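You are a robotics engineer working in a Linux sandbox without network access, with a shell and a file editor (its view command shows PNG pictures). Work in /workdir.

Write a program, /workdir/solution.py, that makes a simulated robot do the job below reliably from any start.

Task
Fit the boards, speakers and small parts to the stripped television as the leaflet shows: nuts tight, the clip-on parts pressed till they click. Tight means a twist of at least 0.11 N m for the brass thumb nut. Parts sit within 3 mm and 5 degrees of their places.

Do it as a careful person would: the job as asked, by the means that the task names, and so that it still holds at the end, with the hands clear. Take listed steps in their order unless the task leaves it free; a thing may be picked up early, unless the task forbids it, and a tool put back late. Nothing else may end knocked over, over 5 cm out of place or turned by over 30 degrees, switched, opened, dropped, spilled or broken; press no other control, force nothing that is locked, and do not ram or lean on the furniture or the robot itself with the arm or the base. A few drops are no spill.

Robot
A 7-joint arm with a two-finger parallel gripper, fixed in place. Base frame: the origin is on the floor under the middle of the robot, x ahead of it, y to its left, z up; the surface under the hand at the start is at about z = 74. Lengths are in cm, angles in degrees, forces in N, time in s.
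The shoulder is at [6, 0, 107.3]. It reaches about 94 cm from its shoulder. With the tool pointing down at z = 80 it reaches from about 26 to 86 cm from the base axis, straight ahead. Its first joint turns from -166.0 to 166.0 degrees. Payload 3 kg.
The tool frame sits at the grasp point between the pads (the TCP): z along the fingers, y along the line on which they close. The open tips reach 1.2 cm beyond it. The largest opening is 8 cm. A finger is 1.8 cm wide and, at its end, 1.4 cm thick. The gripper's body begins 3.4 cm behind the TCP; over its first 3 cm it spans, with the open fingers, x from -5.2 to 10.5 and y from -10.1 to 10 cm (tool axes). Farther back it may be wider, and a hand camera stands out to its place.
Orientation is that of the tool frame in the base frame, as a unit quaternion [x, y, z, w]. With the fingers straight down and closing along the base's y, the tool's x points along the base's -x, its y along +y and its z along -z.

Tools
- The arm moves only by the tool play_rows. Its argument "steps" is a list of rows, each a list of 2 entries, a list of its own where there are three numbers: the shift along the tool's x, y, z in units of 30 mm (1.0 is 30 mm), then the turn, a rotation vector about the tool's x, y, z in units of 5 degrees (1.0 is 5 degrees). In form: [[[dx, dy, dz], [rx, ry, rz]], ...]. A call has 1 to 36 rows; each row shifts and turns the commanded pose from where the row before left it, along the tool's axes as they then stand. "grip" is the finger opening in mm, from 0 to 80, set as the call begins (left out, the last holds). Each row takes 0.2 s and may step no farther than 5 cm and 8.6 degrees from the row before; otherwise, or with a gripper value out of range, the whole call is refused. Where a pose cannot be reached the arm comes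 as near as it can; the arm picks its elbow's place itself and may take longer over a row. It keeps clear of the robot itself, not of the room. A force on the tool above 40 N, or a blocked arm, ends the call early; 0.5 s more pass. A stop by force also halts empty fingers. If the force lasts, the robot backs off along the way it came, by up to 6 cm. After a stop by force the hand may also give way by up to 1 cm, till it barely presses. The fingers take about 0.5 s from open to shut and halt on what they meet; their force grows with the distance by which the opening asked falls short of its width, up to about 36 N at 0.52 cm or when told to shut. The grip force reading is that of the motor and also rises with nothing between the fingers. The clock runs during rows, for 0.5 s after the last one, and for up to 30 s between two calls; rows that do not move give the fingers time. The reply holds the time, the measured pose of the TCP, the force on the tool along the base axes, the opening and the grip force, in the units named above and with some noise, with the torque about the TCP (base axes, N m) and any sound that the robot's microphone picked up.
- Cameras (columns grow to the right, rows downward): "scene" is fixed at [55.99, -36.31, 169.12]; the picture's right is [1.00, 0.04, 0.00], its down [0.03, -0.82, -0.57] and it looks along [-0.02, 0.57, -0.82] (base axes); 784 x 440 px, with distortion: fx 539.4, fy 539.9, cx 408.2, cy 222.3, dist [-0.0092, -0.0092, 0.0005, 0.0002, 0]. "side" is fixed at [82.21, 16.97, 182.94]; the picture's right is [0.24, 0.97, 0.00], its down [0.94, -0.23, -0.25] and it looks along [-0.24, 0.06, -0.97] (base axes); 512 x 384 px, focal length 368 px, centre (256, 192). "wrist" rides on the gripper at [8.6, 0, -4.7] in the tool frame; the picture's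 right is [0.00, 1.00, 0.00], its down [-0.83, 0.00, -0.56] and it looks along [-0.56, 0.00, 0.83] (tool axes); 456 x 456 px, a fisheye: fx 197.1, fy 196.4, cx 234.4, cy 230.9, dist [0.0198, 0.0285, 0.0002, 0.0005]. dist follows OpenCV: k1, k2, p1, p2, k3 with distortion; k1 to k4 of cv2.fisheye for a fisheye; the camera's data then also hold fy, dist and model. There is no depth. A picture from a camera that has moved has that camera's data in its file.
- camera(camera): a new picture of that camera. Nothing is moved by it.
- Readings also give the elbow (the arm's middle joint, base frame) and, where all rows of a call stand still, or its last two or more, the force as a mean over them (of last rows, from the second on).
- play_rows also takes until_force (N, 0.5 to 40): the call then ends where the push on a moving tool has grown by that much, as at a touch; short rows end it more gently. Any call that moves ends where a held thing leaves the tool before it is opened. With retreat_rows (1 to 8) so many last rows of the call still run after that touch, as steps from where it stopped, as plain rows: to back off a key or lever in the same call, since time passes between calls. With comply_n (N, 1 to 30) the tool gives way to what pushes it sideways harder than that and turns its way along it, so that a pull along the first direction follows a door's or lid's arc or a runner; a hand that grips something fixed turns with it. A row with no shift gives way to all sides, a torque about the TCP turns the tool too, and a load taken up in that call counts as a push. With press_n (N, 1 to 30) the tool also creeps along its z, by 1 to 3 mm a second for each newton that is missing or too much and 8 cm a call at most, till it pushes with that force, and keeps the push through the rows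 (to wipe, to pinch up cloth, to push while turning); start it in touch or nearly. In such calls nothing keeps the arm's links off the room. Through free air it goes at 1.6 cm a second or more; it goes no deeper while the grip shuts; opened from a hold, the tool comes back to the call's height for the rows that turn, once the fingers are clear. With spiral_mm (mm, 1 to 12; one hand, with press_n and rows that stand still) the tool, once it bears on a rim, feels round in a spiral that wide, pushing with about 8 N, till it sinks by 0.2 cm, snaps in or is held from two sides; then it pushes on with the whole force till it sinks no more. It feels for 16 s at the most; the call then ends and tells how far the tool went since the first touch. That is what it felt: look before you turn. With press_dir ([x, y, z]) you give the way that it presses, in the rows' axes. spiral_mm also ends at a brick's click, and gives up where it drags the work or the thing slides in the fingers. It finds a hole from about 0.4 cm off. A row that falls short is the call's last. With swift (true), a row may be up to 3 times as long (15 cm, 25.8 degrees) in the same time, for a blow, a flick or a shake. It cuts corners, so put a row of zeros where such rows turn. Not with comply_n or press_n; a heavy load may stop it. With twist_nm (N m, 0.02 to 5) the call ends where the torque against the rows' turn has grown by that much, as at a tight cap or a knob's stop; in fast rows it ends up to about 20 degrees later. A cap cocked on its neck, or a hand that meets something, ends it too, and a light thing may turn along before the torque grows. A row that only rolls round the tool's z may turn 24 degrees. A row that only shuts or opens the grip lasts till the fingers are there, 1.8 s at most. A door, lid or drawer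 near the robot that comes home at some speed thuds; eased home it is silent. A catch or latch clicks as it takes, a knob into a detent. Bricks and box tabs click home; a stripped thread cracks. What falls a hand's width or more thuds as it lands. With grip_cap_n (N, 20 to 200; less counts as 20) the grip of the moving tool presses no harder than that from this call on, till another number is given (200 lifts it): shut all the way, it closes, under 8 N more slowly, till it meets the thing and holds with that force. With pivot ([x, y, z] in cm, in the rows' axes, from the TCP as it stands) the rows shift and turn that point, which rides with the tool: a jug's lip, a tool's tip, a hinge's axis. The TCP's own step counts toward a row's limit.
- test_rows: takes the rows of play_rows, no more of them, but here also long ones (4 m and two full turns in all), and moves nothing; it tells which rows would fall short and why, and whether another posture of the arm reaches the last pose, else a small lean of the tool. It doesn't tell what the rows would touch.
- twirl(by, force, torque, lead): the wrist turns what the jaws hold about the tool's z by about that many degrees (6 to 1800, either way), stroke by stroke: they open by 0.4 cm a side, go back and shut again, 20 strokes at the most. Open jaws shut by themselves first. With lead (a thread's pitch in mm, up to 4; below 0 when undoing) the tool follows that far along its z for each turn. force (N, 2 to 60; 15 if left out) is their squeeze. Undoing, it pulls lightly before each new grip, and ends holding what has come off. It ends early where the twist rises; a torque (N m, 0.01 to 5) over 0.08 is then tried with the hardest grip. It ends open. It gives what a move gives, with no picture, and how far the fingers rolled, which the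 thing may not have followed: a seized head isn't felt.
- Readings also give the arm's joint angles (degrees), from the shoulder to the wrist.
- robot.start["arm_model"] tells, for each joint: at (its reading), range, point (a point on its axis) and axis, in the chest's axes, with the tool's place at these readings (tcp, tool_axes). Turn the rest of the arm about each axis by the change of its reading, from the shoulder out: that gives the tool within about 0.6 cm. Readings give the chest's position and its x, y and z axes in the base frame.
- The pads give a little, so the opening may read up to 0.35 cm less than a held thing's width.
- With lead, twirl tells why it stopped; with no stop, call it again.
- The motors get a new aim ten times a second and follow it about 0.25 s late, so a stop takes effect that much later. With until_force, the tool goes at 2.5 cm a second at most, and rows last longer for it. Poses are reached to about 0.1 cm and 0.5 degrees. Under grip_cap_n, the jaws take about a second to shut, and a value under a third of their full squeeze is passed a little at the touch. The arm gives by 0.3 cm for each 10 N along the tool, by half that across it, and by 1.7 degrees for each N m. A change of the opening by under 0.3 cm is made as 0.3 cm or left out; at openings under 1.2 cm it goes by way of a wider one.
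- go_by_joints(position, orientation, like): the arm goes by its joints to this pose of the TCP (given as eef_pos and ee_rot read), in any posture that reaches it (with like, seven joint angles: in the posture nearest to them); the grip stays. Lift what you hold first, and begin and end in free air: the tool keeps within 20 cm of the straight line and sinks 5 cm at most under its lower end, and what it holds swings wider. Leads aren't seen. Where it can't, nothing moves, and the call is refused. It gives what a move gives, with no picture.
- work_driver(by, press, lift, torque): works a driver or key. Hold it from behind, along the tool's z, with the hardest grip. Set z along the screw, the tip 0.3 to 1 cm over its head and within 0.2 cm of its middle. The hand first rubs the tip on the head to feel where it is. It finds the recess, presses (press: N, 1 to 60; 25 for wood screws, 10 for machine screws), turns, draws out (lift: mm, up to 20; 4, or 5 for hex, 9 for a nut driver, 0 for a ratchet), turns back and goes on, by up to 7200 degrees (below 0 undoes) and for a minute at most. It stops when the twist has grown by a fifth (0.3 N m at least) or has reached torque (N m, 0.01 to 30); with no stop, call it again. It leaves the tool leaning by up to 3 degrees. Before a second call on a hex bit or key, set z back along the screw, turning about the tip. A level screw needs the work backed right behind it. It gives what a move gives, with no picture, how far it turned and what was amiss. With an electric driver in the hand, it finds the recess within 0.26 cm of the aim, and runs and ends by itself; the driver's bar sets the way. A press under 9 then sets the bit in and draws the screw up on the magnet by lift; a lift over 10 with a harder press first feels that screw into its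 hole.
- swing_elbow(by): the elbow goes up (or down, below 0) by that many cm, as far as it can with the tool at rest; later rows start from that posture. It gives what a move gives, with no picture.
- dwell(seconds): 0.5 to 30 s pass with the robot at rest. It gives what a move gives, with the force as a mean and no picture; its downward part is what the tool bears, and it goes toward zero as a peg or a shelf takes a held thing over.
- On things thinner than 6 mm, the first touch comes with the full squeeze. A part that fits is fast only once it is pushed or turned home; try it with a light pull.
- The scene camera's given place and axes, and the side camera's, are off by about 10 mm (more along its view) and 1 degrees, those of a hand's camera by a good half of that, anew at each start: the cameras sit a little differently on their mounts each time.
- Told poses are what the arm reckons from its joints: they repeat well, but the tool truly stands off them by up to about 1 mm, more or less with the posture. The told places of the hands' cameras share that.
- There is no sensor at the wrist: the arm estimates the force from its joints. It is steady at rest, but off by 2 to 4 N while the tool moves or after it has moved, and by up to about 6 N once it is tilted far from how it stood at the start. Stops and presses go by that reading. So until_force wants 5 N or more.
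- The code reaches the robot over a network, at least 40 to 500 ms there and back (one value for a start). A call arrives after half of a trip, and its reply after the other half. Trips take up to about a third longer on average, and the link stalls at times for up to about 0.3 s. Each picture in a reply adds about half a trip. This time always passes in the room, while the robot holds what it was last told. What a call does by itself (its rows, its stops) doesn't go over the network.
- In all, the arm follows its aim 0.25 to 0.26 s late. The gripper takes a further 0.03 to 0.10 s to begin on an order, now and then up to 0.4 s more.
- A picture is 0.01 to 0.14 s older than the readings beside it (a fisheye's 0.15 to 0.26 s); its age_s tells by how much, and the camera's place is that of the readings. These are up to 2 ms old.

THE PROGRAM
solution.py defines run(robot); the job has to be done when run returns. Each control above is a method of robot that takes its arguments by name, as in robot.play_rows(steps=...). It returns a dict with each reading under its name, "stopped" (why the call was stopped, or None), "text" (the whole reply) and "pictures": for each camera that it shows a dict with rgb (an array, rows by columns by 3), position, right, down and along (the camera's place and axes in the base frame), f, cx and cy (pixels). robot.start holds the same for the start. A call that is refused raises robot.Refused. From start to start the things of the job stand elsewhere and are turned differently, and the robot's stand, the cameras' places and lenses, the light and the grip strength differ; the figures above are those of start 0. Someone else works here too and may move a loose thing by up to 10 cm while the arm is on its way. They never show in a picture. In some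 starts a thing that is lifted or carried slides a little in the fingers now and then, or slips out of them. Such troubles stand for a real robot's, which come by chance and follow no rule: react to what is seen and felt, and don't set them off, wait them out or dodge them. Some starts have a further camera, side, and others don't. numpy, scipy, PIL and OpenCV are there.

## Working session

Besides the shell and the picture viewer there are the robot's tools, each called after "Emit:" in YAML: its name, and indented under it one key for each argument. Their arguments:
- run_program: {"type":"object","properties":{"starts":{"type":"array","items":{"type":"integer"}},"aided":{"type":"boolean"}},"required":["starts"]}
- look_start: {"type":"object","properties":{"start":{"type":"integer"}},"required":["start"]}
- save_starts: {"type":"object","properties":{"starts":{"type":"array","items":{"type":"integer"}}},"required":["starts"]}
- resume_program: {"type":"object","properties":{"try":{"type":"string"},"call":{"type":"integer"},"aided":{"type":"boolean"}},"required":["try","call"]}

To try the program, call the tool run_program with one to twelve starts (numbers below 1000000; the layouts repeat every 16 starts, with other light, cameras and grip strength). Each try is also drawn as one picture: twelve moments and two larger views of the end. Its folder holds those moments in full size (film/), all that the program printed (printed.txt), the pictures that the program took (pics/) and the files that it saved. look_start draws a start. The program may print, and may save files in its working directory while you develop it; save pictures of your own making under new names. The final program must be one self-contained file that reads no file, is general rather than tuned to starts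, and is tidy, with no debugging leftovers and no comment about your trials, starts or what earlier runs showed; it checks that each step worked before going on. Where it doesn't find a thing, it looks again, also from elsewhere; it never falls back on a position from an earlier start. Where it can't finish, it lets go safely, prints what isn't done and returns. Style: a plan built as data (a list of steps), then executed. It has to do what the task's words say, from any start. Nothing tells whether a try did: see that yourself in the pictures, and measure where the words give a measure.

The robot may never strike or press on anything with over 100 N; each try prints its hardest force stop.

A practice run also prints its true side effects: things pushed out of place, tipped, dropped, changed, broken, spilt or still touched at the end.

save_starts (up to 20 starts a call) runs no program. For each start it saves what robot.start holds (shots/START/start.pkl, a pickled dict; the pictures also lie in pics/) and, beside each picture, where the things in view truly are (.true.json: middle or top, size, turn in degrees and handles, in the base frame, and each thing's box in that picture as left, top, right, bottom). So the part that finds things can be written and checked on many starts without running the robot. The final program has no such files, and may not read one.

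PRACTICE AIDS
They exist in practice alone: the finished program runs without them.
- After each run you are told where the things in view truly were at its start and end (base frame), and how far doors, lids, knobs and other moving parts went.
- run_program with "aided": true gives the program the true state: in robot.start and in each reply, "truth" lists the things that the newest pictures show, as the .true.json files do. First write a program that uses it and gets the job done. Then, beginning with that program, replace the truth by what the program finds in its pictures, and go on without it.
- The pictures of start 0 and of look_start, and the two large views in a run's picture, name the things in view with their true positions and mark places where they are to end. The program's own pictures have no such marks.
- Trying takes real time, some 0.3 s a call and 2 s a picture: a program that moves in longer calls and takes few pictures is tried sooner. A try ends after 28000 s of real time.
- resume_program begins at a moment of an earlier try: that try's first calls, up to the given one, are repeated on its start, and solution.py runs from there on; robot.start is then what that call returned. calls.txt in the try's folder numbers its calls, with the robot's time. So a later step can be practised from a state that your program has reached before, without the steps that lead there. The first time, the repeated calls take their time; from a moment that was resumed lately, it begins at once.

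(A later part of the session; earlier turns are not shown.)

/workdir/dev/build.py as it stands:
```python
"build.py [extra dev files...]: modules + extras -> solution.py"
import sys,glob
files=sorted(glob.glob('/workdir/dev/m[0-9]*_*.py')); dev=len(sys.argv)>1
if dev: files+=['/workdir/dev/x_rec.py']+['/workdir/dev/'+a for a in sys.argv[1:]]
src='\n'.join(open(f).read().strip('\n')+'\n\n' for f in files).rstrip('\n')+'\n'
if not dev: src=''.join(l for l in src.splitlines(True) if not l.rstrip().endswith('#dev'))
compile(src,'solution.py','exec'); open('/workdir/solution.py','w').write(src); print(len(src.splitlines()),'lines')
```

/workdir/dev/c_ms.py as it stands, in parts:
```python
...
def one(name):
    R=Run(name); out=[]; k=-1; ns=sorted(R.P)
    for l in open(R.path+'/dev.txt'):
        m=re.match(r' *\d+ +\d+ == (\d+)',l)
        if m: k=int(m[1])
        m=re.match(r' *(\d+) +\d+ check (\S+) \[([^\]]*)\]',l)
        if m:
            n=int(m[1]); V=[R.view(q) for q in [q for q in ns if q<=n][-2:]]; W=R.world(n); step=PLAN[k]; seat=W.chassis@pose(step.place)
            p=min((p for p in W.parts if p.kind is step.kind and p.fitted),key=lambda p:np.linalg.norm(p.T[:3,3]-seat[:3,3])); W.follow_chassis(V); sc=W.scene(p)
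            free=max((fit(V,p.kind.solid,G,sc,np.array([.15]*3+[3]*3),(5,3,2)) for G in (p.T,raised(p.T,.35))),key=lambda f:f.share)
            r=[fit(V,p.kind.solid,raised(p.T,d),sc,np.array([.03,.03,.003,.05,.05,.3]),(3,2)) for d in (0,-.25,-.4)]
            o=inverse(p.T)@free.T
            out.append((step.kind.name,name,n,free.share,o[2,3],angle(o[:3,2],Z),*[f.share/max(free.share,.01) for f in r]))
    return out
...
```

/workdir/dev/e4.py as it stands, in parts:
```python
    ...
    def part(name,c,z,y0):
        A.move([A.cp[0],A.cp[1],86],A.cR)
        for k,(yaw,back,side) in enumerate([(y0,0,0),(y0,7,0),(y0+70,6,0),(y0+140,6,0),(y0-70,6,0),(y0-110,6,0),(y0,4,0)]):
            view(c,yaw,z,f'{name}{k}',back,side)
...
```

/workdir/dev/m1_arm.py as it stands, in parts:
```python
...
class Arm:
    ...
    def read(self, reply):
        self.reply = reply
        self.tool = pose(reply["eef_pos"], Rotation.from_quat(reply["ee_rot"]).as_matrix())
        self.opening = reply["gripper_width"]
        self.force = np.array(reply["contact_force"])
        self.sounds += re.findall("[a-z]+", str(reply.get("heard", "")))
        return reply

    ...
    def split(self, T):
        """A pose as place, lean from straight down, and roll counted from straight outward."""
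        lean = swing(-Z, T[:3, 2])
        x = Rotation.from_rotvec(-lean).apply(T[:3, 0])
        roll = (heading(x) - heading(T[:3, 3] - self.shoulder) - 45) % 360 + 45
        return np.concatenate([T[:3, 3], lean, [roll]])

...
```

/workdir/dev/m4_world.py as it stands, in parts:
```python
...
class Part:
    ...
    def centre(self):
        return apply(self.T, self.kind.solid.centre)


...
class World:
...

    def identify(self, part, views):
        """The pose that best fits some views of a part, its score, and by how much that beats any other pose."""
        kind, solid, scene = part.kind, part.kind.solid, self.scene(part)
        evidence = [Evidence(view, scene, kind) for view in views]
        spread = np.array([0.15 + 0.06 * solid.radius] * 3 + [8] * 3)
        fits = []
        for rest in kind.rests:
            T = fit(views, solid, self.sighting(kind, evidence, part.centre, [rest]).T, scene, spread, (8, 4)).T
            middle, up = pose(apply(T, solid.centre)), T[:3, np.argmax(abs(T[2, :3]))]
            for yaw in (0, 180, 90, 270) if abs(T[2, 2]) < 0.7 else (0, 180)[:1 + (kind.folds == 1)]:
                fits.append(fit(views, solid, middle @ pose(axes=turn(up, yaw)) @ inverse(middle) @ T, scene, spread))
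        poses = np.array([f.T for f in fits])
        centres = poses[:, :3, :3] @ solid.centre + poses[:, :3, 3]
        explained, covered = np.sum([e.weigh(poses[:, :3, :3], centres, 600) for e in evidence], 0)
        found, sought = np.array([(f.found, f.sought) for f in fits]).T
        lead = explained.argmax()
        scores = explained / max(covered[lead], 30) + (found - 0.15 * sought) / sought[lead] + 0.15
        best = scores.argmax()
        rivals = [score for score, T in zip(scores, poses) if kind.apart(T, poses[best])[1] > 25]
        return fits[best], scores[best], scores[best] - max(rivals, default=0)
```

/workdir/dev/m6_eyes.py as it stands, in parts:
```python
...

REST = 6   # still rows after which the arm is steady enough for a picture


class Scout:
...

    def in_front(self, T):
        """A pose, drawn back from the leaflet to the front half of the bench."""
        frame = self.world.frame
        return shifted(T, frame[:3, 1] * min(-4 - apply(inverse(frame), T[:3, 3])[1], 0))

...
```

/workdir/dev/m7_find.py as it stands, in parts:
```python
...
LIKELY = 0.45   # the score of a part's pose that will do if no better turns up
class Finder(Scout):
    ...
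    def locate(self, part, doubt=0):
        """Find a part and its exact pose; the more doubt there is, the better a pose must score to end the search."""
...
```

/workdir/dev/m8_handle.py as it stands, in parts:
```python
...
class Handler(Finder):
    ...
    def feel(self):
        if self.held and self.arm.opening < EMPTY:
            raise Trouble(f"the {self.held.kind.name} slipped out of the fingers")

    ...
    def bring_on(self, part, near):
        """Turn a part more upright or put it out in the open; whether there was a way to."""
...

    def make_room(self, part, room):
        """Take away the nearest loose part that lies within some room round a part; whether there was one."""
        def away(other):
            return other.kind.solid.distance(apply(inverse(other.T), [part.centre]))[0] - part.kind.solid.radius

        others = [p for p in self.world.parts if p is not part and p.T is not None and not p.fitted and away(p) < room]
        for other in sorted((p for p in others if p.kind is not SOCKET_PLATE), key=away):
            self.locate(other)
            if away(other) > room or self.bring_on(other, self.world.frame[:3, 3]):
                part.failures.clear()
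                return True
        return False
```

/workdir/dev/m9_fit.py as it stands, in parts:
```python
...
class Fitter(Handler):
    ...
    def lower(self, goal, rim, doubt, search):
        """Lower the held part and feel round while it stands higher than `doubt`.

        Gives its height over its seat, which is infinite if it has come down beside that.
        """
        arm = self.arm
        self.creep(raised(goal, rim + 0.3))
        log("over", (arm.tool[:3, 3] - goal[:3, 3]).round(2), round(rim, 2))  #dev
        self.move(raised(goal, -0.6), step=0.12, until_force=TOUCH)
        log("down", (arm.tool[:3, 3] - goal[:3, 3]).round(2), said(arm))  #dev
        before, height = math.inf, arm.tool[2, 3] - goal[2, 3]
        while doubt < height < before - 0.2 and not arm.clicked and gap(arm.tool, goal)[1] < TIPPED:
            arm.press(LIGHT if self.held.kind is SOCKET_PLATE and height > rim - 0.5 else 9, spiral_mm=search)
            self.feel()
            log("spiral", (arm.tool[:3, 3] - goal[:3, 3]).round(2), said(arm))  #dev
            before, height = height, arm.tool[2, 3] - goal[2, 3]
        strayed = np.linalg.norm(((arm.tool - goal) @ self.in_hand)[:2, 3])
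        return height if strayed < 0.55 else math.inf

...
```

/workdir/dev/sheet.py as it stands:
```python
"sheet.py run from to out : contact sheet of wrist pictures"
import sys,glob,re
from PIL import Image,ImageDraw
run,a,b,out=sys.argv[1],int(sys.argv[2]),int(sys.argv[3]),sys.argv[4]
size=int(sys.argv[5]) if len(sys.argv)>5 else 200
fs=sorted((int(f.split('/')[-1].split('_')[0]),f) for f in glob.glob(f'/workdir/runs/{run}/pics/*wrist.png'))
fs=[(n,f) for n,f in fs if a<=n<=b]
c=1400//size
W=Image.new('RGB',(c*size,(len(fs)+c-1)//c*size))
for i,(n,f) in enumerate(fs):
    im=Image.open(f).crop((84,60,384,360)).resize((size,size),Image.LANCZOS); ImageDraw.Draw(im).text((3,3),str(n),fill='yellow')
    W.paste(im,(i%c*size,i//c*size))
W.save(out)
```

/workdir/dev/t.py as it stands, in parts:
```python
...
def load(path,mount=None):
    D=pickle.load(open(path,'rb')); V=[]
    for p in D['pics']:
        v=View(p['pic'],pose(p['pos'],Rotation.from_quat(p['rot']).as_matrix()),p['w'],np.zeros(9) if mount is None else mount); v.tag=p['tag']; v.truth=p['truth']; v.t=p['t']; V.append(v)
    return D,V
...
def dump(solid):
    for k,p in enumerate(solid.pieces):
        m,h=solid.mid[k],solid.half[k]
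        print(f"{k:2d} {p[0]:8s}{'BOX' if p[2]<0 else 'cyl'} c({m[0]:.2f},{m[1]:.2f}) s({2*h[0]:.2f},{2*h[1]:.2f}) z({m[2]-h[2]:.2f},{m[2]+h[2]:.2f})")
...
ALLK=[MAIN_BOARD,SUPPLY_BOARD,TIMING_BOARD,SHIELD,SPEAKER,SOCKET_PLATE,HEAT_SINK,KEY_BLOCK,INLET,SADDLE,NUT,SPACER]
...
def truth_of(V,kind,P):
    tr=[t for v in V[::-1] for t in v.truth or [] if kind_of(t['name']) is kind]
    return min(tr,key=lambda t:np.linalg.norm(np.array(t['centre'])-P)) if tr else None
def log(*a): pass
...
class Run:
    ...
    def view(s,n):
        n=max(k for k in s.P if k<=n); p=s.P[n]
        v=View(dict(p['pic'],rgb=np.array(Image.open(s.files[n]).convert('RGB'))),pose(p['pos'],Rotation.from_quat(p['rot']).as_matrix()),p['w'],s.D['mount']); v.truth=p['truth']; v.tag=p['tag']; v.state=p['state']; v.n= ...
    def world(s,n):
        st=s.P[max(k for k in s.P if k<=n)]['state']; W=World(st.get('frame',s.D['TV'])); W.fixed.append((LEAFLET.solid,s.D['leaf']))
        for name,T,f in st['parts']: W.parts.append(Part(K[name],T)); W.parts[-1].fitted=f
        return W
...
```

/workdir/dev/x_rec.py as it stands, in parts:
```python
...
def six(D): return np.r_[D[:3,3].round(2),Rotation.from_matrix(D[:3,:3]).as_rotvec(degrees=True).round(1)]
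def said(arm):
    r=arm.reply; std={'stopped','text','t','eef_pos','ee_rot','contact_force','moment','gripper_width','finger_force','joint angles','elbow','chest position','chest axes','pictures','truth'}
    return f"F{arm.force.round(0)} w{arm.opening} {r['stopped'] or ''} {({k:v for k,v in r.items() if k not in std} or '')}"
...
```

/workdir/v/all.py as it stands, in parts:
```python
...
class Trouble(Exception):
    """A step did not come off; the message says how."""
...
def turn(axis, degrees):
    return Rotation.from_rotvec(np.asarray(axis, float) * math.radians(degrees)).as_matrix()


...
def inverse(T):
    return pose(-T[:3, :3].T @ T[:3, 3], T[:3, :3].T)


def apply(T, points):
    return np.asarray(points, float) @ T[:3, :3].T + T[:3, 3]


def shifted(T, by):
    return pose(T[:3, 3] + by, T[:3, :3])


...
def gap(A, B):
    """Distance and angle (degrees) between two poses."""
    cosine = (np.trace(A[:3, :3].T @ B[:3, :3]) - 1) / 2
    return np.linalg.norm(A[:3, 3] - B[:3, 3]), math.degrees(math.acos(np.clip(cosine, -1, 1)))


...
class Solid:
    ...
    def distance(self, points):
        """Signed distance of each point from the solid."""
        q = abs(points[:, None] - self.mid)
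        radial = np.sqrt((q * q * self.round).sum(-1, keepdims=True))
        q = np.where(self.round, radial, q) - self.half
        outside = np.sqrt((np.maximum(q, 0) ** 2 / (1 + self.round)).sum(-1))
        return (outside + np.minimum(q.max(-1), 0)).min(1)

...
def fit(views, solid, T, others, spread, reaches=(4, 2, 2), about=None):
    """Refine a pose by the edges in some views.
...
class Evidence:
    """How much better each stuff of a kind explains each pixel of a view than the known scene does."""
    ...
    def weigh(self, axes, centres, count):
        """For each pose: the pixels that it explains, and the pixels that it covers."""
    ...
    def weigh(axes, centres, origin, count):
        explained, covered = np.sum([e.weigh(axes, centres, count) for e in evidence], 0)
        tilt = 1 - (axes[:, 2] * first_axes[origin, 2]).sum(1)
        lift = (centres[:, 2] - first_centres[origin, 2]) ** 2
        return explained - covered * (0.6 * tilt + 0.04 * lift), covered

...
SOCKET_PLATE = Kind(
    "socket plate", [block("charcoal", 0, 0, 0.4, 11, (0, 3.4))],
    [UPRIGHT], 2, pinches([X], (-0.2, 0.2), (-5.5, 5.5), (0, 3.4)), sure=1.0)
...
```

```bash
cd /workdir; sed -n 1004,1130p solution.py; python dev/sheet.py 034_start212 40 128 v/s212.png 175
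```

```text
# ---------------------------------------------------------------- what is where

class Part:
    """One part: its kind, its pose as last seen, whether it has been fitted, and the tool's poses that failed on it."""

    def __init__(self, kind, T=None):
        self.kind, self.T, self.fitted, self.failures = kind, T, False, []

    @property
    def centre(self):
        return apply(self.T, self.kind.solid.centre)


class Sighting:
    """A pose that would explain some pictures, and what share of the pixels that it covers it explains."""

    def __init__(self, kind, axes, centre, merit, covered):
        self.T = pose(centre - axes @ kind.solid.centre, axes)
        self.centre, self.share = centre, merit / max(covered, 30)


class Relief:
    """The heights of a scene, as seen from above."""

    STEP, CORNER = 0.25, np.array([-72, -32])

    def __init__(self, frame):
        self.local = inverse(frame)
        self.grid = plane_grid(frame, self.CORNER[0], 72, self.CORNER[1], 42, self.STEP)
        eye = frame[:3, 3] + 1e4 * Z
        self.bundle = Bundle(eye, unit(self.grid - eye))
        self.heights = self.padded = None

    def show(self, scene):
        depth = self.bundle.cast(scene)[0]
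        heights = self.bundle.eye[2] + depth * self.bundle.rays[:, 2].reshape(depth.shape)
        self.heights = np.maximum(heights, 0).astype(np.float32)
        self.padded = cv2.dilate(self.heights, disc(0.75 / self.STEP))
        return self

    def cells(self, points):
        cells = np.rint((apply(self.local, points)[..., :2] - self.CORNER) / self.STEP).astype(int)
        cells = np.clip(cells, 0, np.array(self.padded.shape[::-1]) - 1)
        return cells[..., 1], cells[..., 0]

    def clearance(self, points, at_least=0):
        """How far the lowest of some points is over what lies under or close beside it, or over a given height."""
        return (points[..., 2] - np.maximum(self.padded[self.cells(points)], at_least)).min(-1)


def disc(radius):
    return cv2.getStructuringElement(cv2.MORPH_ELLIPSE, (2 * round(radius) + 1,) * 2)


class World:
    """The bench as far as it is known. `frame` is the pose in which the chassis was first found."""

    def __init__(self, frame):
        self.frame = frame
        self.fixed = [(BENCH, frame), (CHASSIS, frame)]
        self.parts = []
        self.map = Relief(frame)

    @property
    def chassis(self):
        return self.fixed[1][1]

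    def follow_chassis(self, views, guess=None):
        """The chassis lies loose: fit it to some views, and take the fitted parts along. Whether it was found."""
        guess = self.chassis if guess is None else guess
        others = [thing for thing in self.scene() if thing[0] is not CHASSIS]
        about = pose(views[0].tool[:3, 3] * (1, 1, 0) + self.frame[2, 3] * Z)
        seen = fit(views, CHASSIS, guess, others, np.array([0.1, 0.1, 0.03, 0.01, 0.01, 0.2]), about=about)
        if seen.share < 0.4:
            wide = fit(views, CHASSIS, guess, others, np.array([1, 1, 0.03, 0.01, 0.01, 3]), (20, 12, 6, 3, 2), about)
            seen = max(seen, wide, key=lambda f: f.share)
        if seen.share > 0.2:
            level = pose(seen.T[:3, 3] * (1, 1, 0) + self.frame[2, 3] * Z, turn(Z, heading(seen.T[:3, 0])))
            for part in self.parts:
                if part.fitted:
                    part.T = level @ inverse(self.chassis) @ part.T
            self.fixed[1] = CHASSIS, level
        return seen.share > 0.2

    def relief(self, *without):
        return self.map.show(self.scene(*without))

    def find_leaflet(self, views):
        """Add the leaflet, which leans somewhere behind the chassis, to the fixed things."""
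        evidence = [Evidence(view, self.fixed, LEAFLET) for view in views]
        trials = np.array(list(itertools.product(np.arange(-12, 12.1, 1.5), np.arange(21, 32.0), range(-18, 19, 3))))
        axes = np.array([self.frame[:3, :3] @ turn(Z, yaw) @ LEAFLET.rests[0] for yaw in trials[:, 2]])
        centres = apply(self.frame, trials * (1, 1, 0) + 11.4 * Z)
        best = sum(e.weigh(axes, centres, 300)[0] for e in evidence).argmax()
        self.fixed.append((LEAFLET.solid, pose(centres[best], axes[best])))

    def scene(self, *without):
        return self.fixed + [(p.kind.solid, p.T) for p in self.parts if p.T is not None and p not in without]

    def floor(self, points):
        """Height of whatever would bear a part at each point."""
        bearers = self.fixed[:2] + [(p.kind.solid, p.T) for p in self.parts if p.fitted and p.kind.solid.radius > 4]
        heights = [solid.top(apply(inverse(T), points)) + T[2, 3] for solid, T in bearers]
        return np.maximum(np.max(heights, 0), self.frame[2, 3] + TABLE_TOP)

    def vacant(self, kind, spot):
        """Whether a kind could have its middle at a spot: off the leads and the leaflet, not under a bulkier part."""
        x, y, _ = apply(inverse(self.frame), spot)
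        column = spot + np.arange(0, 3, 0.3)[:, None] * Z
        larger = [p for p in self.parts if p.T is not None and p.kind.solid.bulk > 2 * kind.solid.bulk]
        covered = any(p.kind.solid.distance(apply(inverse(p.T), column)).min() < 0.1 for p in larger)
        printed = any(leaflet.distance(apply(inverse(T), [spot]))[0] < 3 for leaflet, T in self.fixed[2:])
        return not covered and not printed and (x < TRAY[0] or y < TRAY[1])

    def lay(self, kind, spot, rests):
        """Every way in which a kind could lie at a spot, as axes and centres."""
        yaws = np.arange(0, 360, 20)
        axes = np.array([self.frame[:3, :3] @ turn(Z, yaw) @ rest for rest in rests
                         for yaw in (yaws if kind.folds or abs(rest[2, 2]) < 0.5 else [0] * 4)])
        points = spot + (kind.skin[::3] - kind.solid.centre) @ axes.transpose(0, 2, 1)
        rise = np.quantile(self.floor(points) - points[..., 2], 0.98, axis=1)
        return axes, spot + rise[:, None] * Z

    def likely_spots(self, kind, evidence, count, near=None, reach=0):
        """Places where the views show a patch of the kind's main colour, each with a mark-down if it is too large."""
        step, solid = 0.4, kind.solid
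        grid = plane_grid(self.frame, -70, 60, -25, 32, step)
```

View /workdir/v/s212.png

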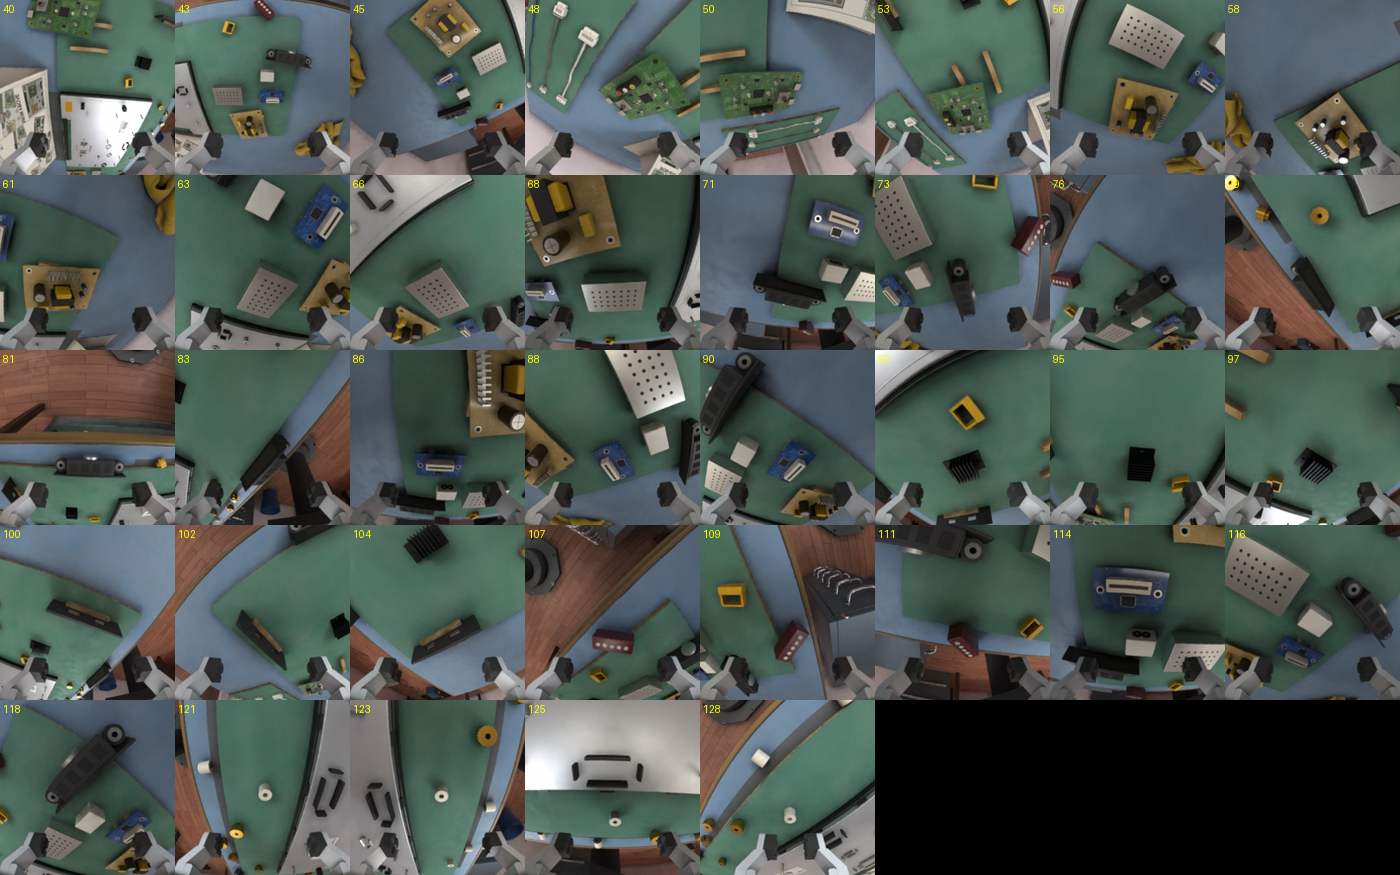

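```bash
cd /workdir; export OMP_NUM_THREADS=1 OPENBLAS_NUM_THREADS=1; cat > dev/c_gone.py <<'E'
exec(open('/workdir/dev/t.py').read())
import os
from multiprocessing import Pool
for k in ALLK: k.aspects
def measures(W,p,T,V):
    scene=W.scene(p); t=time.time()
    f=fit(V,p.kind.solid,T,scene,np.array([.1]*3+[1]*3),(3,2)); t1=time.time()
    c=apply(T,p.kind.solid.centre)
    e,cv=np.sum([Evidence(v,scene,p.kind).weigh(T[None,:3,:3],c[None],600) for v in V],0)[:,0]
    return f.share,f.sought,e/max(cv,30),cv,t1-t,time.time()-t1
def one(name):
    R=Run(name); ns=sorted(R.P); out=[]; rng=np.random.default_rng(0)
    for i in range(4,len(ns)-1):
        p=R.P[ns[i]]
        if p['w']<7.9 and p['state'] and p['state']['held'] is None and p['tag']!='' and all(R.P[n]['w']>7.9 for n in ns[i-3:i]):
            V=[R.view(n) for n in ns[i-3:i]]; W=R.world(ns[i]); tcp=np.array(p['pos'])
            loose=[q for q in W.parts if q.T is not None and not q.fitted]
            if not loose: continue
            target=min(loose,key=lambda q:np.linalg.norm(q.centre-tcp))
            if np.linalg.norm(target.centre-tcp)>9: continue
            for q in loose:
                d=np.linalg.norm(q.centre-target.centre)
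                if q is not target and d<22:
                    tr=truth_of(V,q.kind,q.centre); e=np.linalg.norm(q.centre-tr['centre']) if tr else -1
                    out.append((name,ns[i],q.kind.name,d,e,0,*measures(W,q,q.T,V)))
                    if rng.random()<.5:
                        T=shifted(q.T,turn(Z,rng.uniform(0,360))@X*rng.uniform(4,10))
                        out.append((name,ns[i],q.kind.name,np.linalg.norm(apply(T,q.kind.solid.centre)-target.centre),e,1,*measures(W,q,T,V)))
    return out
if __name__=='__main__':
    with Pool(2) as p: A=sum(p.map(one,[d.split('/')[-1] for a in sys.argv[1:] for d in sorted(glob.glob('/workdir/runs/'+a)) if os.path.exists(d+'/log.pkl')],1),[])
    pickle.dump(A,open('/workdir/v/gone.pkl','wb')); print(len(A))
E
time timeout 570 python dev/c_gone.py '029_start3[0245]'; cat dev/e15.py; python -c "
exec(open('/workdir/dev/t.py').read())
print({k.name:(round(k.solid.bulk,1),round(k.solid.radius,1)) for k in ALLK})"
```

```text
380
{'main board': (np.float64(260.4), np.float64(8.7)), 'supply board': (np.float64(246.4), np.float64(7.2)), 'timing board': (np.float64(20.3), np.float64(3.3)), 'tin shield': (np.float64(66.7), np.float64(4.4)), 'speaker': (np.float64(57.6), np.float64(5.0)), 'socket plate': (np.float64(15.0), np.float64(5.8)), 'heat sink': (np.float64(17.5), np.float64(2.6)), 'key block': (np.float64(12.1), np.float64(2.4)), 'mains inlet': (np.float64(10.4), np.float64(2.0)), 'cable saddle': (np.float64(4.8), np.float64(1.6)), 'thumb nut': (np.float64(3.7), np.float64(1.3)), 'nylon spacer': (np.float64(1.7), np.float64(1.0))}
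real	0m45.987s
user	1m18.027s
sys	0m1.807s
```

```bash
cd /workdir; export OMP_NUM_THREADS=1 OPENBLAS_NUM_THREADS=1; time timeout 570 python dev/c_gone.py '029_start*' '027_start*' '026_start*'; cat > dev/c_gone2.py <<'E'
import pickle,numpy as np
A=pickle.load(open('/workdir/v/gone.pkl','rb'))
print('times',np.mean([a[10] for a in A]),np.mean([a[11] for a in A]))
for k in sorted({a[2] for a in A}):
    for fake in (0,1):
        B=np.array([(a[3],a[4],*a[6:10]) for a in A if a[2]==k and a[5]==fake])
        B=B[(B[:,0]<16)&(B[:,5]>150)]
        if len(B): print(f'{k:14s}',fake,len(B),'share',np.percentile(B[:,2],[0,5,50,95,100]).round(2),'colour',np.percentile(B[:,4],[0,5,50,95,100]).round(2),'cov',np.percentile(B[:,5],[5,50]).round(0))
for a in A:
    if a[5]==0 and a[8]<0.0 and a[9]>100 and a[2] not in('thumb nut','nylon spacer'): print(a[:3],np.round(a[3:10],2))
E
python dev/c_gone2.py
```

```text
1250
times 0.03329250354766846 0.14943014659881593
cable saddle   0 80 share [0.05 0.13 0.49 0.65 0.69] colour [-0.39  0.12  0.48  0.6   0.63] cov [ 672. 1527.]
cable saddle   1 29 share [0.   0.   0.01 0.09 0.16] colour [-0.7  -0.7  -0.7  -0.6  -0.47] cov [ 811. 1655.]
heat sink      0 41 share [0.44 0.54 0.62 0.74 0.76] colour [0.32 0.36 0.57 0.69 0.73] cov [1473. 3276.]
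heat sink      1 13 share [0.   0.   0.03 0.05 0.06] colour [-0.71 -0.71 -0.69 -0.67 -0.67] cov [1006. 3867.]
key block      0 61 share [0.39 0.44 0.58 0.69 0.76] colour [0.33 0.39 0.63 0.71 0.79] cov [1231. 4190.]
key block      1 22 share [0.   0.   0.02 0.1  0.1 ] colour [-0.7  -0.7  -0.69 -0.59 -0.55] cov [2607. 4118.]
real	2m5.089s
user	3m57.593s
sys	0m3.735s
Traceback (most recent call last):
  File "/workdir/dev/c_gone2.py", line 7, in <module>
    B=B[(B[:,0]<16)&(B[:,5]>150)]
         ~^^^^^
IndexError: too many indices for array: array is 1-dimensional, but 2 were indexed
```

```bash
cd /workdir; sed -i 's/for a in A if a\[2\]==k and a\[5\]==fake\])/for a in A if a[2]==k and a[5]==fake]).reshape(-1,6)/' dev/c_gone2.py; python dev/c_gone2.py
```

```text
times 0.03329250354766846 0.14943014659881593
cable saddle   0 80 share [0.05 0.13 0.49 0.65 0.69] colour [-0.39  0.12  0.48  0.6   0.63] cov [ 672. 1527.]
cable saddle   1 29 share [0.   0.   0.01 0.09 0.16] colour [-0.7  -0.7  -0.7  -0.6  -0.47] cov [ 811. 1655.]
heat sink      0 41 share [0.44 0.54 0.62 0.74 0.76] colour [0.32 0.36 0.57 0.69 0.73] cov [1473. 3276.]
heat sink      1 13 share [0.   0.   0.03 0.05 0.06] colour [-0.71 -0.71 -0.69 -0.67 -0.67] cov [1006. 3867.]
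key block      0 61 share [0.39 0.44 0.58 0.69 0.76] colour [0.33 0.39 0.63 0.71 0.79] cov [1231. 4190.]
key block      1 22 share [0.   0.   0.02 0.1  0.1 ] colour [-0.7  -0.7  -0.69 -0.59 -0.55] cov [2607. 4118.]
mains inlet    0 2 share [0.52 0.53 0.55 0.57 0.57] colour [0.62 0.62 0.63 0.63 0.64] cov [4170. 4178.]
mains inlet    1 2 share [0.01 0.01 0.02 0.02 0.02] colour [-0.7 -0.7 -0.7 -0.7 -0.7] cov [2619. 3888.]
nylon spacer   0 51 share [0.1  0.13 0.44 0.65 0.69] colour [-0.01  0.21  0.48  0.7   0.78] cov [ 469. 1128.]
nylon spacer   1 14 share [0.   0.   0.04 0.13 0.14] colour [-0.7  -0.7  -0.67 -0.27 -0.11] cov [460. 822.]
socket plate   0 4 share [0.64 0.65 0.7  0.74 0.74] colour [0.18 0.19 0.23 0.45 0.48] cov [2535. 2865.]
socket plate   1 2 share [0.04 0.05 0.1  0.14 0.15] colour [-0.61 -0.59 -0.42 -0.26 -0.24] cov [2794. 3493.]
speaker        0 101 share [0.18 0.36 0.55 0.63 0.68] colour [0.32 0.55 0.76 0.85 0.87] cov [3802. 9953.]
speaker        1 43 share [0.   0.01 0.03 0.14 0.23] colour [-0.77 -0.72 -0.67 -0.12  0.47] cov [3708. 8158.]
supply board   0 3 share [0.48 0.48 0.52 0.57 0.57] colour [0.44 0.44 0.51 0.57 0.58] cov [13078. 29660.]
supply board   1 5 share [0.05 0.05 0.07 0.09 0.09] colour [-0.65 -0.64 -0.55 -0.26 -0.21] cov [5722. 7434.]
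thumb nut      0 144 share [0.12 0.18 0.4  0.48 0.51] colour [0.08 0.19 0.48 0.62 0.67] cov [ 194. 1101.]
thumb nut      1 50 share [0.   0.   0.04 0.12 0.24] colour [-0.71 -0.7  -0.7  -0.55 -0.11] cov [ 209. 1024.]
timing board   0 33 share [0.3  0.31 0.51 0.58 0.61] colour [0.27 0.27 0.6  0.72 0.75] cov [2727. 8117.]
timing board   1 7 share [0.02 0.02 0.04 0.11 0.11] colour [-0.7  -0.69 -0.66 -0.5  -0.46] cov [1224. 5524.]
tin shield     0 35 share [0.29 0.37 0.45 0.52 0.52] colour [0.42 0.56 0.75 0.86 0.87] cov [4120. 8336.]
tin shield     1 6 share [0.01 0.01 0.04 0.09 0.1 ] colour [-0.7  -0.7  -0.63 -0.22 -0.12] cov [ 5708. 11589.]
('029_start113', 615, 'cable saddle') [ 1.8130e+01 -1.0000e+00  0.0000e+00  2.1000e-01  8.9000e+01 -3.0000e-02
  3.1837e+02]
('029_start29', 535, 'cable saddle') [ 1.28000e+01 -1.00000e+00  0.00000e+00  6.00000e-02  1.51000e+02
 -3.90000e-01  1.14846e+03]
('029_start29', 555, 'cable saddle') [ 1.16400e+01 -1.00000e+00  0.00000e+00  1.10000e-01  2.48000e+02
 -3.80000e-01  2.42791e+03]
('029_start29', 614, 'cable saddle') [ 1.745e+01 -1.000e+00  0.000e+00  5.000e-02  7.100e+01 -3.900e-01
  2.705e+02]
('029_start29', 672, 'cable saddle') [ 1.9430e+01 -1.0000e+00  0.0000e+00  5.0000e-02  1.2200e+02 -3.8000e-01
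  4.2697e+02]
('029_start30', 575, 'tin shield') [ 1.720e+01  8.000e-02  0.000e+00  2.400e-01  6.100e+01 -2.200e-01
  2.872e+02]
('029_start40', 656, 'cable saddle') [ 1.7050e+01 -1.0000e+00  0.0000e+00  1.4000e-01  1.0000e+02 -1.0000e-02
  4.8488e+02]
('029_start40', 768, 'cable saddle') [ 2.1290e+01 -1.0000e+00  0.0000e+00  1.5000e-01  8.5000e+01 -2.2000e-01
  2.7149e+02]
('029_start40', 1305, 'key block') [ 16.65  -1.     0.     0.31  66.    -0.26 137.51]
('026_start26', 44, 'heat sink') [ 1.7660e+01  2.6000e-01  0.0000e+00  1.6000e-01  1.4700e+02 -1.6000e-01
  9.1169e+02]
```

```bash
cd /workdir; cat dev/m7_find.py; grep -n "#dev" dev/m8_handle.py dev/m9_fit.py | cut -c1-220; sed -n '/^def run/,$p' dev/m9_fit.py
```

```text
# ---------------------------------------------------------------- keeping track of the parts

LIKELY = 0.45   # the score of a part's pose that will do if no better turns up


class Finder(Scout):
    """Knows where the loose parts lie, and looks for them again when they are not there."""

    def __init__(self, robot):
        super().__init__(robot)
        self.views = []   # the latest close views

    def enter(self, kinds, views):
        """Enter a part for each of a list of kinds, the bulkiest first, where the views suggest that it lies."""
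        world = self.world
        for kind in sorted(dict.fromkeys(kinds), key=lambda kind: -kind.solid.bulk):
            count = kinds.count(kind)
            seen = [s.T for s in world.search(kind, views, count + 6) if self.within_reach(s.centre)]
            world.parts += [Part(kind, T) for T in (seen + [None] * count)[:count]]

    def take_stock(self, kinds, views):
        """Find out where the parts lie. The larger ones could be in the hand's way, so each gets a close look."""
        self.enter([kind for kind in kinds if kind.solid.bulk > 8], views)
        for again, part in itertools.product((False, True), self.world.parts):
            if part.T is None or not again:
                with contextlib.suppress(Trouble):
                    self.locate(part)
        self.enter([kind for kind in kinds if kind.solid.bulk <= 8], views)

    def within_reach(self, spot):
        return np.linalg.norm((spot - self.arm.shoulder)[:2]) < 95

    def look_at(self, part, count=3, views=()):
        return self.look_round(part.centre, 9.5 + 1.1 * part.kind.solid.radius, count, views)

    def inspect(self, part):
        """Look closely where a part is thought to be; gives the score of the pose found, 0 if there is none."""
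        self.views = []
        for count in (3, 4, 5):
            self.views = self.look_at(part, count, self.views)
            best, score, margin = self.world.identify(part, self.views)
            log("identify", part.kind.name, f"{score:.2f}/{best.share:.2f}/{margin:.2f}", err(part.kind, best.T))  #dev
            if score < 0.35 or best.share < 0.15:
                return 0
            part.T = best.T
            if not self.world.vacant(part.kind, part.centre):
                return score / 2
            if margin > 0.05 and score > LIKELY and best.share > 0.22:
                break
        return score * (best.share > 0.22)

    def leads(self, part):
        """Poses at which a part may be, from ever wider searches; those beside one that was tried come last."""
        world, kind = self.world, part.kind
        if part.T is not None:
            last = part.centre
            yield part.T
            wider = self.views + self.look_round(last, 22, 2, slants=(33, 15))
            yield from [s.T for s in world.search(kind, wider, 6, [part], last, 14) if s.share > 0.1][:2]
        views = self.survey(whole=True)
        found, tried = [s for s in world.search(kind, views, 10, [part]) if self.within_reach(s.centre)], []
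        for _ in found[:4]:
            seen = max(found, key=lambda s: all(np.linalg.norm(s.centre - other.centre) > 8 for other in tried))
            found.remove(seen)
            tried.append(seen)
            yield seen.T

    def locate(self, part, doubt=0):
        """Find a part and its exact pose; the more doubt there is, the better a pose must score to end the search."""
        highest, likeliest = LIKELY, None
        for T in self.leads(part):
            part.T = T
            score = self.inspect(part)
            if score > part.kind.sure + doubt:
                return self.refine_neighbours(part)
            if score > highest:
                highest, likeliest = score, part.T
        part.T = likeliest
        if likeliest is None:
            raise Trouble(f"the {part.kind.name} is nowhere to be found")

    def refine_neighbours(self, part):
        """Use the close views of a part for the poses of the loose parts round it."""
        for other in self.world.parts:
            if other is not part and other.T is not None and not other.fitted:
                if other.kind.solid.distance(apply(inverse(other.T), [part.centre]))[0] < part.kind.solid.radius + 4.5:
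                    best, score, _ = self.world.identify(other, self.views)
                    if score > LIKELY and best.share > 0.15:
                        other.T = best.T
dev/m8_handle.py:26:        log("hold", round(depth, 2), round(self.width - self.arm.opening, 2))  #dev
dev/m8_handle.py:48:        log("pick", desc(way), f"share {seen.share:.2f} moved", (apply(seen.T, kind.solid.centre) - part.centre).round(2))  #dev
dev/m8_handle.py:54:                log("blocked", gap(arm.tool, goal)[0], arm.force)  #dev
dev/m8_handle.py:59:        log("shut", arm.opening, "for", round(grip.pinch.width, 2), six(inverse(goal) @ arm.tool), arm.reply["finger_force"])  #dev
dev/m8_handle.py:70:            log("stuck", gap(arm.tool, taken)[0], said(arm))  #dev
dev/m8_handle.py:87:        log("held", f"{fits[0][1].share:.2f}>{best.share:.2f}", six(inverse(view.tool) @ best.T @ inverse(self.in_hand)), err(part.kind, best.T))  #dev
dev/m8_handle.py:97:        log("open", arm.force, arm.sounds)  #dev
dev/m8_handle.py:106:        log("set down", round(self.arm.tool[2, 3] - goal[2, 3], 2), self.arm.force)  #dev
dev/m8_handle.py:109:            log("felt down", (self.arm.tool - goal)[:3, 3].round(2), said(self.arm))  #dev
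dev/m8_handle.py:118:        log("toppled", said(self.arm))  #dev
dev/m8_handle.py:132:            log("pushed", (self.world.frame[:3, :3].T @ shift).round(1), round(angle(start[:3, 2], -Z)), (arm.tool[:3, 3] - start[:3, 3] - shift).round(1), said(arm))  #dev
dev/m9_fit.py:44:        log("over", (arm.tool[:3, 3] - goal[:3, 3]).round(2), round(rim, 2))  #dev
dev/m9_fit.py:46:        log("down", (arm.tool[:3, 3] - goal[:3, 3]).round(2), said(arm))  #dev
dev/m9_fit.py:51:            log("spiral", (arm.tool[:3, 3] - goal[:3, 3]).round(2), said(arm))  #dev
dev/m9_fit.py:72:                log("press", force, arm.tool[:3, 3].round(2), said(arm))  #dev
dev/m9_fit.py:75:            log("press on", arm.tool[:3, 3].round(2), said(arm))  #dev
dev/m9_fit.py:82:        log("turned", arm.tool[:3, 3].round(2), said(arm))  #dev
dev/m9_fit.py:87:        log("pulled", round(arm.tool[2, 3] - turned[2, 3], 2), said(arm))  #dev
dev/m9_fit.py:140:            log("twirl", (arm.tool[:3, 3] - goal[:3, 3]).round(2), round(height, 2), reply["joint angles"][6], said(arm))  #dev
dev/m9_fit.py:168:            log("check", count, f"{seen.share:.2f}/{seen.trace:.2f}", six(off), err(part.kind, seen.T), self.arm.sounds)  #dev
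dev/m9_fit.py:223:                log("trouble", trouble if isinstance(trouble, Trouble) else traceback.format_exc(), self.arm.opening)  #dev
dev/m9_fit.py:273:    robot = Recorder(robot)  #dev
dev/m9_fit.py:275:    robot.S = fitter  #dev
dev/m9_fit.py:279:            robot.tag = len(PLAN) - len(left); robot.save(); log("==", robot.tag, left[0].kind.name, round(time.time() - robot.t0))  #dev
dev/m9_fit.py:284:        log("FAIL", trouble if isinstance(trouble, Trouble) else traceback.format_exc())  #dev
dev/m9_fit.py:290:    robot.save()  #dev
def run(robot):
    robot = Recorder(robot)  #dev
    fitter, left = Fitter(robot), list(PLAN)
    robot.S = fitter  #dev
    try:
        fitter.prepare([step.kind for step in PLAN])
        while left:
            robot.tag = len(PLAN) - len(left); robot.save(); log("==", robot.tag, left[0].kind.name, round(time.time() - robot.t0))  #dev
            fitter.carry_out(left[0])
            left.pop(0)
        print("All parts are fitted.")
    except Exception as trouble:
        log("FAIL", trouble if isinstance(trouble, Trouble) else traceback.format_exc())  #dev
        print(f"Stopped: {trouble}. Not fitted: {', '.join(step.kind.name for step in left)}.")
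    try:
        fitter.withdraw()
    except Exception as trouble:
        print(f"The hand could not be taken clear: {trouble}.")
    robot.save()  #dev
```

```bash
cd /workdir; for f in runs/0[12]*/dev.txt runs/03*/dev.txt; do grep -H -B3 -E "trouble.*(left the tool|slipped out|slid down)" $f | grep -E "pick|trouble|hold" | sed 's/runs\///; s/\/dev.txt//' | cut -c1-150; done | tail -90; echo; grep -h " pick " runs/0[12]*/dev.txt | wc -l
```

```text
017_start5-  43   106 pick axY o2.4 G[-0.7  0.   1.4] sl0 tilt1 c0.24 share 0.58 moved [-0.02 -0.   -0.01]
017_start5:  49   117 trouble the arm did not get where it was sent (stopped in row 12: the held thing left the tool; the commanded pose is now the me
017_start9- 194   416 pick axY o3.9 G[-0.   0.   2.9] sl0 tilt8 c0.64 share 0.52 moved [ 0.03 -0.01  0.04]
017_start9: 200   430 trouble the arm did not get where it was sent (stopped in row 31: the held thing left the tool; the commanded pose is now the me
019_start8- 690  1984 pick axY o2.8 G[-0.   0.   1.9] sl0 tilt1 c0.04 share 0.40 moved [0.   0.01 0.01]
019_start8: 695  1992 trouble the thumb nut slipped out of the fingers 0.0
020_start10- 690  2007 pick axY o2.1 G[-0.1  0.6  1.6] sl0 tilt1 c0.13 share 0.62 moved [-0.   -0.04 -0.  ]
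020_start10: 696  2019 trouble the arm did not get where it was sent (stopped in row 12: the held thing left the tool; the commanded pose is now the m
020_start10- 800  2250 pick axY o3.8 G[-0.   0.1  1.6] sl0 tilt0 c0.12 share 0.67 moved [-0.02  0.02 -0.  ]
020_start10: 806  2262 trouble the arm did not get where it was sent (stopped in row 12: the held thing left the tool; the commanded pose is now the m
023_start15- 602  1720 pick axY o3.9 G[0.2 0.  2.9] sl0 tilt0 c0.53 share 0.52 moved [ 0.03 -0.01  0.06]
023_start15: 608  1735 trouble the arm did not get where it was sent (stopped in row 36: the held thing left the tool; the commanded pose is now the m
023_start9- 214   498 pick axY o2.1 G[-0.  -3.   1.7] sl12 tilt8 c1.81 share 0.42 moved [ 0.01 -0.01  0.05]
023_start9: 219   505 trouble the main board slipped out of the fingers 0.0
024_start18- 211   494 pick axY o2.1 G[ 0.  -3.   1.7] sl12 tilt15 c1.60 share 0.38 moved [ 0.03 -0.03  0.04]
024_start18- 216   502 hold 1.05 0.0
024_start18: 217   505 trouble the arm did not get where it was sent (stopped in row 11: the held thing left the tool; the commanded pose is now the m
028_start113-  96   211 pick axX o1.6 G[ 0.  -0.   2.5] sl0 tilt1 c-0.12 share 0.75 moved [ 0.02 -0.07 -0.01]
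028_start113- 101   219 hold 1.95 0.07
028_start113: 101   219 trouble the socket plate has slid down between the fingers 0.28

1360
```

```bash
cd /workdir; python - <<'E'
import re
def sub(f,a,b):
    s=open(f).read(); assert s.count(a)==1,(f,a,s.count(a)); open(f,'w').write(s.replace(a,b))
sub('dev/m4_world.py','''    def identify(self, part, views):
''','''    def misses(self, part, views):
        """Whether some views plainly show that a part is not where it is thought to be."""
        evidence = [Evidence(view, self.scene(part), part.kind) for view in views]
        explained, covered = np.sum([e.weigh(part.T[None, :3, :3], part.centre[None], 600) for e in evidence], 0)[:, 0]
        return covered > 500 and explained < -0.2 * covered

    def identify(self, part, views):
''')
sub('dev/m7_find.py','''    def refine_neighbours(self, part):
        """Use the close views of a part for the poses of the loose parts round it."""
        for other in self.world.parts:
            if other is not part and other.T is not None and not other.fitted:
                if other.kind.solid.distance(apply(inverse(other.T), [part.centre]))[0] < part.kind.solid.radius + 4.5:
                    best, score, _ = self.world.identify(other, self.views)
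                    if score > LIKELY and best.share > 0.15:
                        other.T = best.T
''','''    def neighbours(self, part, room):
        """The loose parts within some room round a part, the nearest first."""
        def away(other):
            return other.kind.solid.distance(apply(inverse(other.T), [part.centre]))[0] - part.kind.solid.radius

        loose = [other for other in self.world.parts if other is not part and other.T is not None and not other.fitted]
        return sorted((other for other in loose if away(other) < room), key=away)

    def refine_neighbours(self, part):
        """Use the close views of a part for the poses of the loose parts round it."""
        for other in self.neighbours(part, 4.5):
            best, score, _ = self.world.identify(other, self.views)
            if score > LIKELY and best.share > 0.15:
                other.T = best.T

    def trace_neighbours(self, part):
        """Look for the loose parts that the close views of a part miss in their places: they may lie beside it now."""
        for other in [other for other in self.neighbours(part, 15) if self.world.misses(other, self.views)]:
            log("missed", other.kind.name, other.centre.round(1))  #dev
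            with contextlib.suppress(Trouble):
                self.locate(other)
''')
s=open('dev/m8_handle.py').read(); print(s[s.index('    def make_room'):]); print(s[:900])
E
grep -n "def travel" -A48 dev/m6_eyes.py | head -70; grep -n "def advance" -A24 dev/m9_fit.py
```

```text
    def make_room(self, part, room):
        """Take away the nearest loose part that lies within some room round a part; whether there was one."""
        def away(other):
            return other.kind.solid.distance(apply(inverse(other.T), [part.centre]))[0] - part.kind.solid.radius

        others = [p for p in self.world.parts if p is not part and p.T is not None and not p.fitted and away(p) < room]
        for other in sorted((p for p in others if p.kind is not SOCKET_PLATE), key=away):
            self.locate(other)
            if away(other) > room or self.bring_on(other, self.world.frame[:3, 3]):
                part.failures.clear()
                return True
        return False

# ---------------------------------------------------------------- taking parts up and putting them down

STANDOFF = 3   # from here the hand comes at a part along its fingers
TOUCH = 6      # the least force that tells of a touch
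LIGHT = 4      # the force with which to feel round without tipping a long, thin part
EMPTY = 0.15   # an opening under this holds nothing
SEEN = 0.2     # the share of its edges that a part shows at the least where it is


class Handler(Finder):
    """Takes parts, puts them down and turns them upright."""

    def __init__(self, robot):
        super().__init__(robot)
        self.way = self.width = None   # by which the held part was taken, and the opening then

    def feel(self):
        if self.held and self.arm.opening < EMPTY:
            raise Trouble(f"the {self.held.kind.name} slipped out of the fingers")

    def check_hold(self):
        """The pad
33:    def travel(self, goal, rest=REST, **options):
34-        """Go to a pose, high enough over everything on the way."""
35-        arm = self.arm
36-        relief = self.world.relief(self.held)
37-        points = bulk(max(arm.opening, options.get("grip", 0) / 10))
38-        if self.held:
39-            points = np.vstack([points, apply(self.in_hand, self.held.kind.skin)])
40-
41-        def needs(*poses):
42-            """For the poses along a way, their heights and the heights that they need."""
43-            way = [T for A, B in zip(poses, poses[1:]) for T in arm.between(A, B, 1.2, 7)]
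44-            heights = np.array([T[2, 3] for T in way])
45-            return heights, heights + 1.2 - [relief.clearance(apply(T, points), self.clutter) for T in way]
46-
47-        for failed in range(3):
48-            if failed == 2 or arm.twisted:
49-                self.untwist(goal)
50-            start = arm.tool
51-            front = self.in_front(start), self.in_front(goal)
52-            heights, needed = needs(start, goal)
53-            way = [start, goal]
54-            if (needed > heights).any():
55-                height, detour = needed.max(), needs(start, *front, goal)[1].max()
56-                if detour < height - 4:
57-                    way, height = [start, *front, goal], detour
58-                way = [raised(T, max(height - T[2, 3], 0)) for T in way] + [goal]
59-            way = [T for before, T in zip([start] + way, way) if max(gap(before, T)) > 0.01] or [goal]
60-            pace = dict(step=4.5, degrees=8) if self.held else dict(step=9, degrees=20, swift=True)
61-            if arm.go(*way, eased=True, rest=rest, **pace, **options):
62-                return arm.lift_elbow()
63-            log("short", failed, gap(arm.tool, goal), arm.reply["joint angles"], arm.reply["stopped"])  #dev
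64-            if arm.reply["stopped"]:
65-                break
66-        raise Trouble(f"the arm did not get where it was sent ({arm.reply['stopped'] or 'out of reach'})")
67-
68-    def vantage(self, spot, distance, earlier=(), slants=(45, 33)):
69-        """A tool pose from which the camera sees a spot, from as new a side as may be."""
70-        arm, relief, points = self.arm, self.world.relief(self.held), bulk(8)
71-        outward = heading(spot - arm.shoulder)
72-        choices = []
73-        stances = itertools.product(range(90, 361, 30), (*slants, 15, 0, -12), (0, 20, -20), (0, 1.5, 3, 6))
74-        for roll, slant, lean, more in stances:
75-            axes = downward(outward + roll)
76-            side = turn(axes[:, 1], -slant) @ Z
77-            axes = turn(turn(Z, outward) @ Y, -lean) @ axes
78-            T = pose(spot + side * (distance + more) - axes @ CAMERA, axes)
79-            if angle(-side, axes @ (-0.56, 0, 0.83)) < 48:
80-                novelty = min([angle(side, view.eye - spot) for view in earlier] + [70])
81-                cost = abs(arm.split(T)[6] - arm.split(arm.tool)[6]) / 25 + abs(lean) / 2 + 3 * more - novelty
195:    def advance(self, step, doubt):
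196-        """Do the next thing that a step needs: fit a part, or get one ready for that. Whether the step is done."""
197-        seat = self.seat_of(step)
198-
199-        def effort(part):
200-            return math.inf if part.T is None else 3 * turns_left(part.T) + math.dist(part.centre, seat[:3, 3]) / 50
201-
202-        for part in sorted((p for p in self.world.parts if p.kind is step.kind and not p.fitted), key=effort):
203-            self.locate(part, doubt)
204-            if part.failures and self.make_room(part, 3):
205-                return False
206-            way = Planner(self.world, self.arm.linkage, part).to_seat(seat, 5 if step.hold == SCREW else 25)
207-            if way:
208-                fast = self.seat(step, way) if self.pick(part, way) else step.hold == CLIP
209-                self.secure(step, part, fast)
210-                return True
211-            if self.bring_on(part, seat[:3, 3]) or self.make_room(part, 6) or self.push(part):
212-                return False
213-        raise Trouble(f"there is no way to take the {step.kind.name}")
214-
215-    def carry_out(self, step):
216-        """Work at a step till it is done, beginning afresh after a mishap."""
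217-        troubles = []
218-        for _ in range(16):
219-            try:
```

```bash
cd /workdir; python - <<'E'
def sub(f,a,b):
    s=open(f).read(); assert s.count(a)==1,(f,a,s.count(a)); open(f,'w').write(s.replace(a,b))
sub('dev/m8_handle.py','''        def away(other):
            return other.kind.solid.distance(apply(inverse(other.T), [part.centre]))[0] - part.kind.solid.radius

        others = [p for p in self.world.parts if p is not part and p.T is not None and not p.fitted and away(p) < room]
        for other in sorted((p for p in others if p.kind is not SOCKET_PLATE), key=away):
            self.locate(other)
            if away(other) > room or self.bring_on(other, self.world.frame[:3, 3]):
''','''        for other in [other for other in self.neighbours(part, room) if other.kind is not SOCKET_PLATE]:
            self.locate(other)
            if other not in self.neighbours(part, room) or self.bring_on(other, self.world.frame[:3, 3]):
''')
sub('dev/m8_handle.py','''    def feel(self):
        if self.held and self.arm.opening < EMPTY:
            raise Trouble(f"the {self.held.kind.name} slipped out of the fingers")

''','')
sub('dev/m8_handle.py','''EMPTY = 0.15   # an opening under this holds nothing
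''','')
sub('dev/m6_eyes.py','''REST = 6   # still rows after which the arm is steady enough for a picture
''','''REST = 6       # still rows after which the arm is steady enough for a picture
EMPTY = 0.15   # an opening under this holds nothing
''')
sub('dev/m6_eyes.py','''    def in_front(self, T):
''','''    def feel(self):
        if self.held and self.arm.opening < EMPTY:
            raise Trouble(f"the {self.held.kind.name} slipped out of the fingers")

    def in_front(self, T):
''')
sub('dev/m6_eyes.py','''            if arm.reply["stopped"]:
                break
        raise Trouble(f"the arm did not''','''            self.feel()
            if arm.reply["stopped"]:
                break
        raise Trouble(f"the arm did not''')
sub('dev/m9_fit.py','''            self.locate(part, doubt)
            if part.failures''','''            self.locate(part, doubt)
            self.trace_neighbours(part)
            if part.failures''')
sub('dev/m8_handle.py','''log("blocked", gap(arm.tool, goal)[0], arm.force)''','''log("blocked", left, six(inverse(goal) @ arm.tool), said(arm), arm.reply["joint angles"])''')
E
python dev/build.py e15.py
```

```text
2286 lines
```

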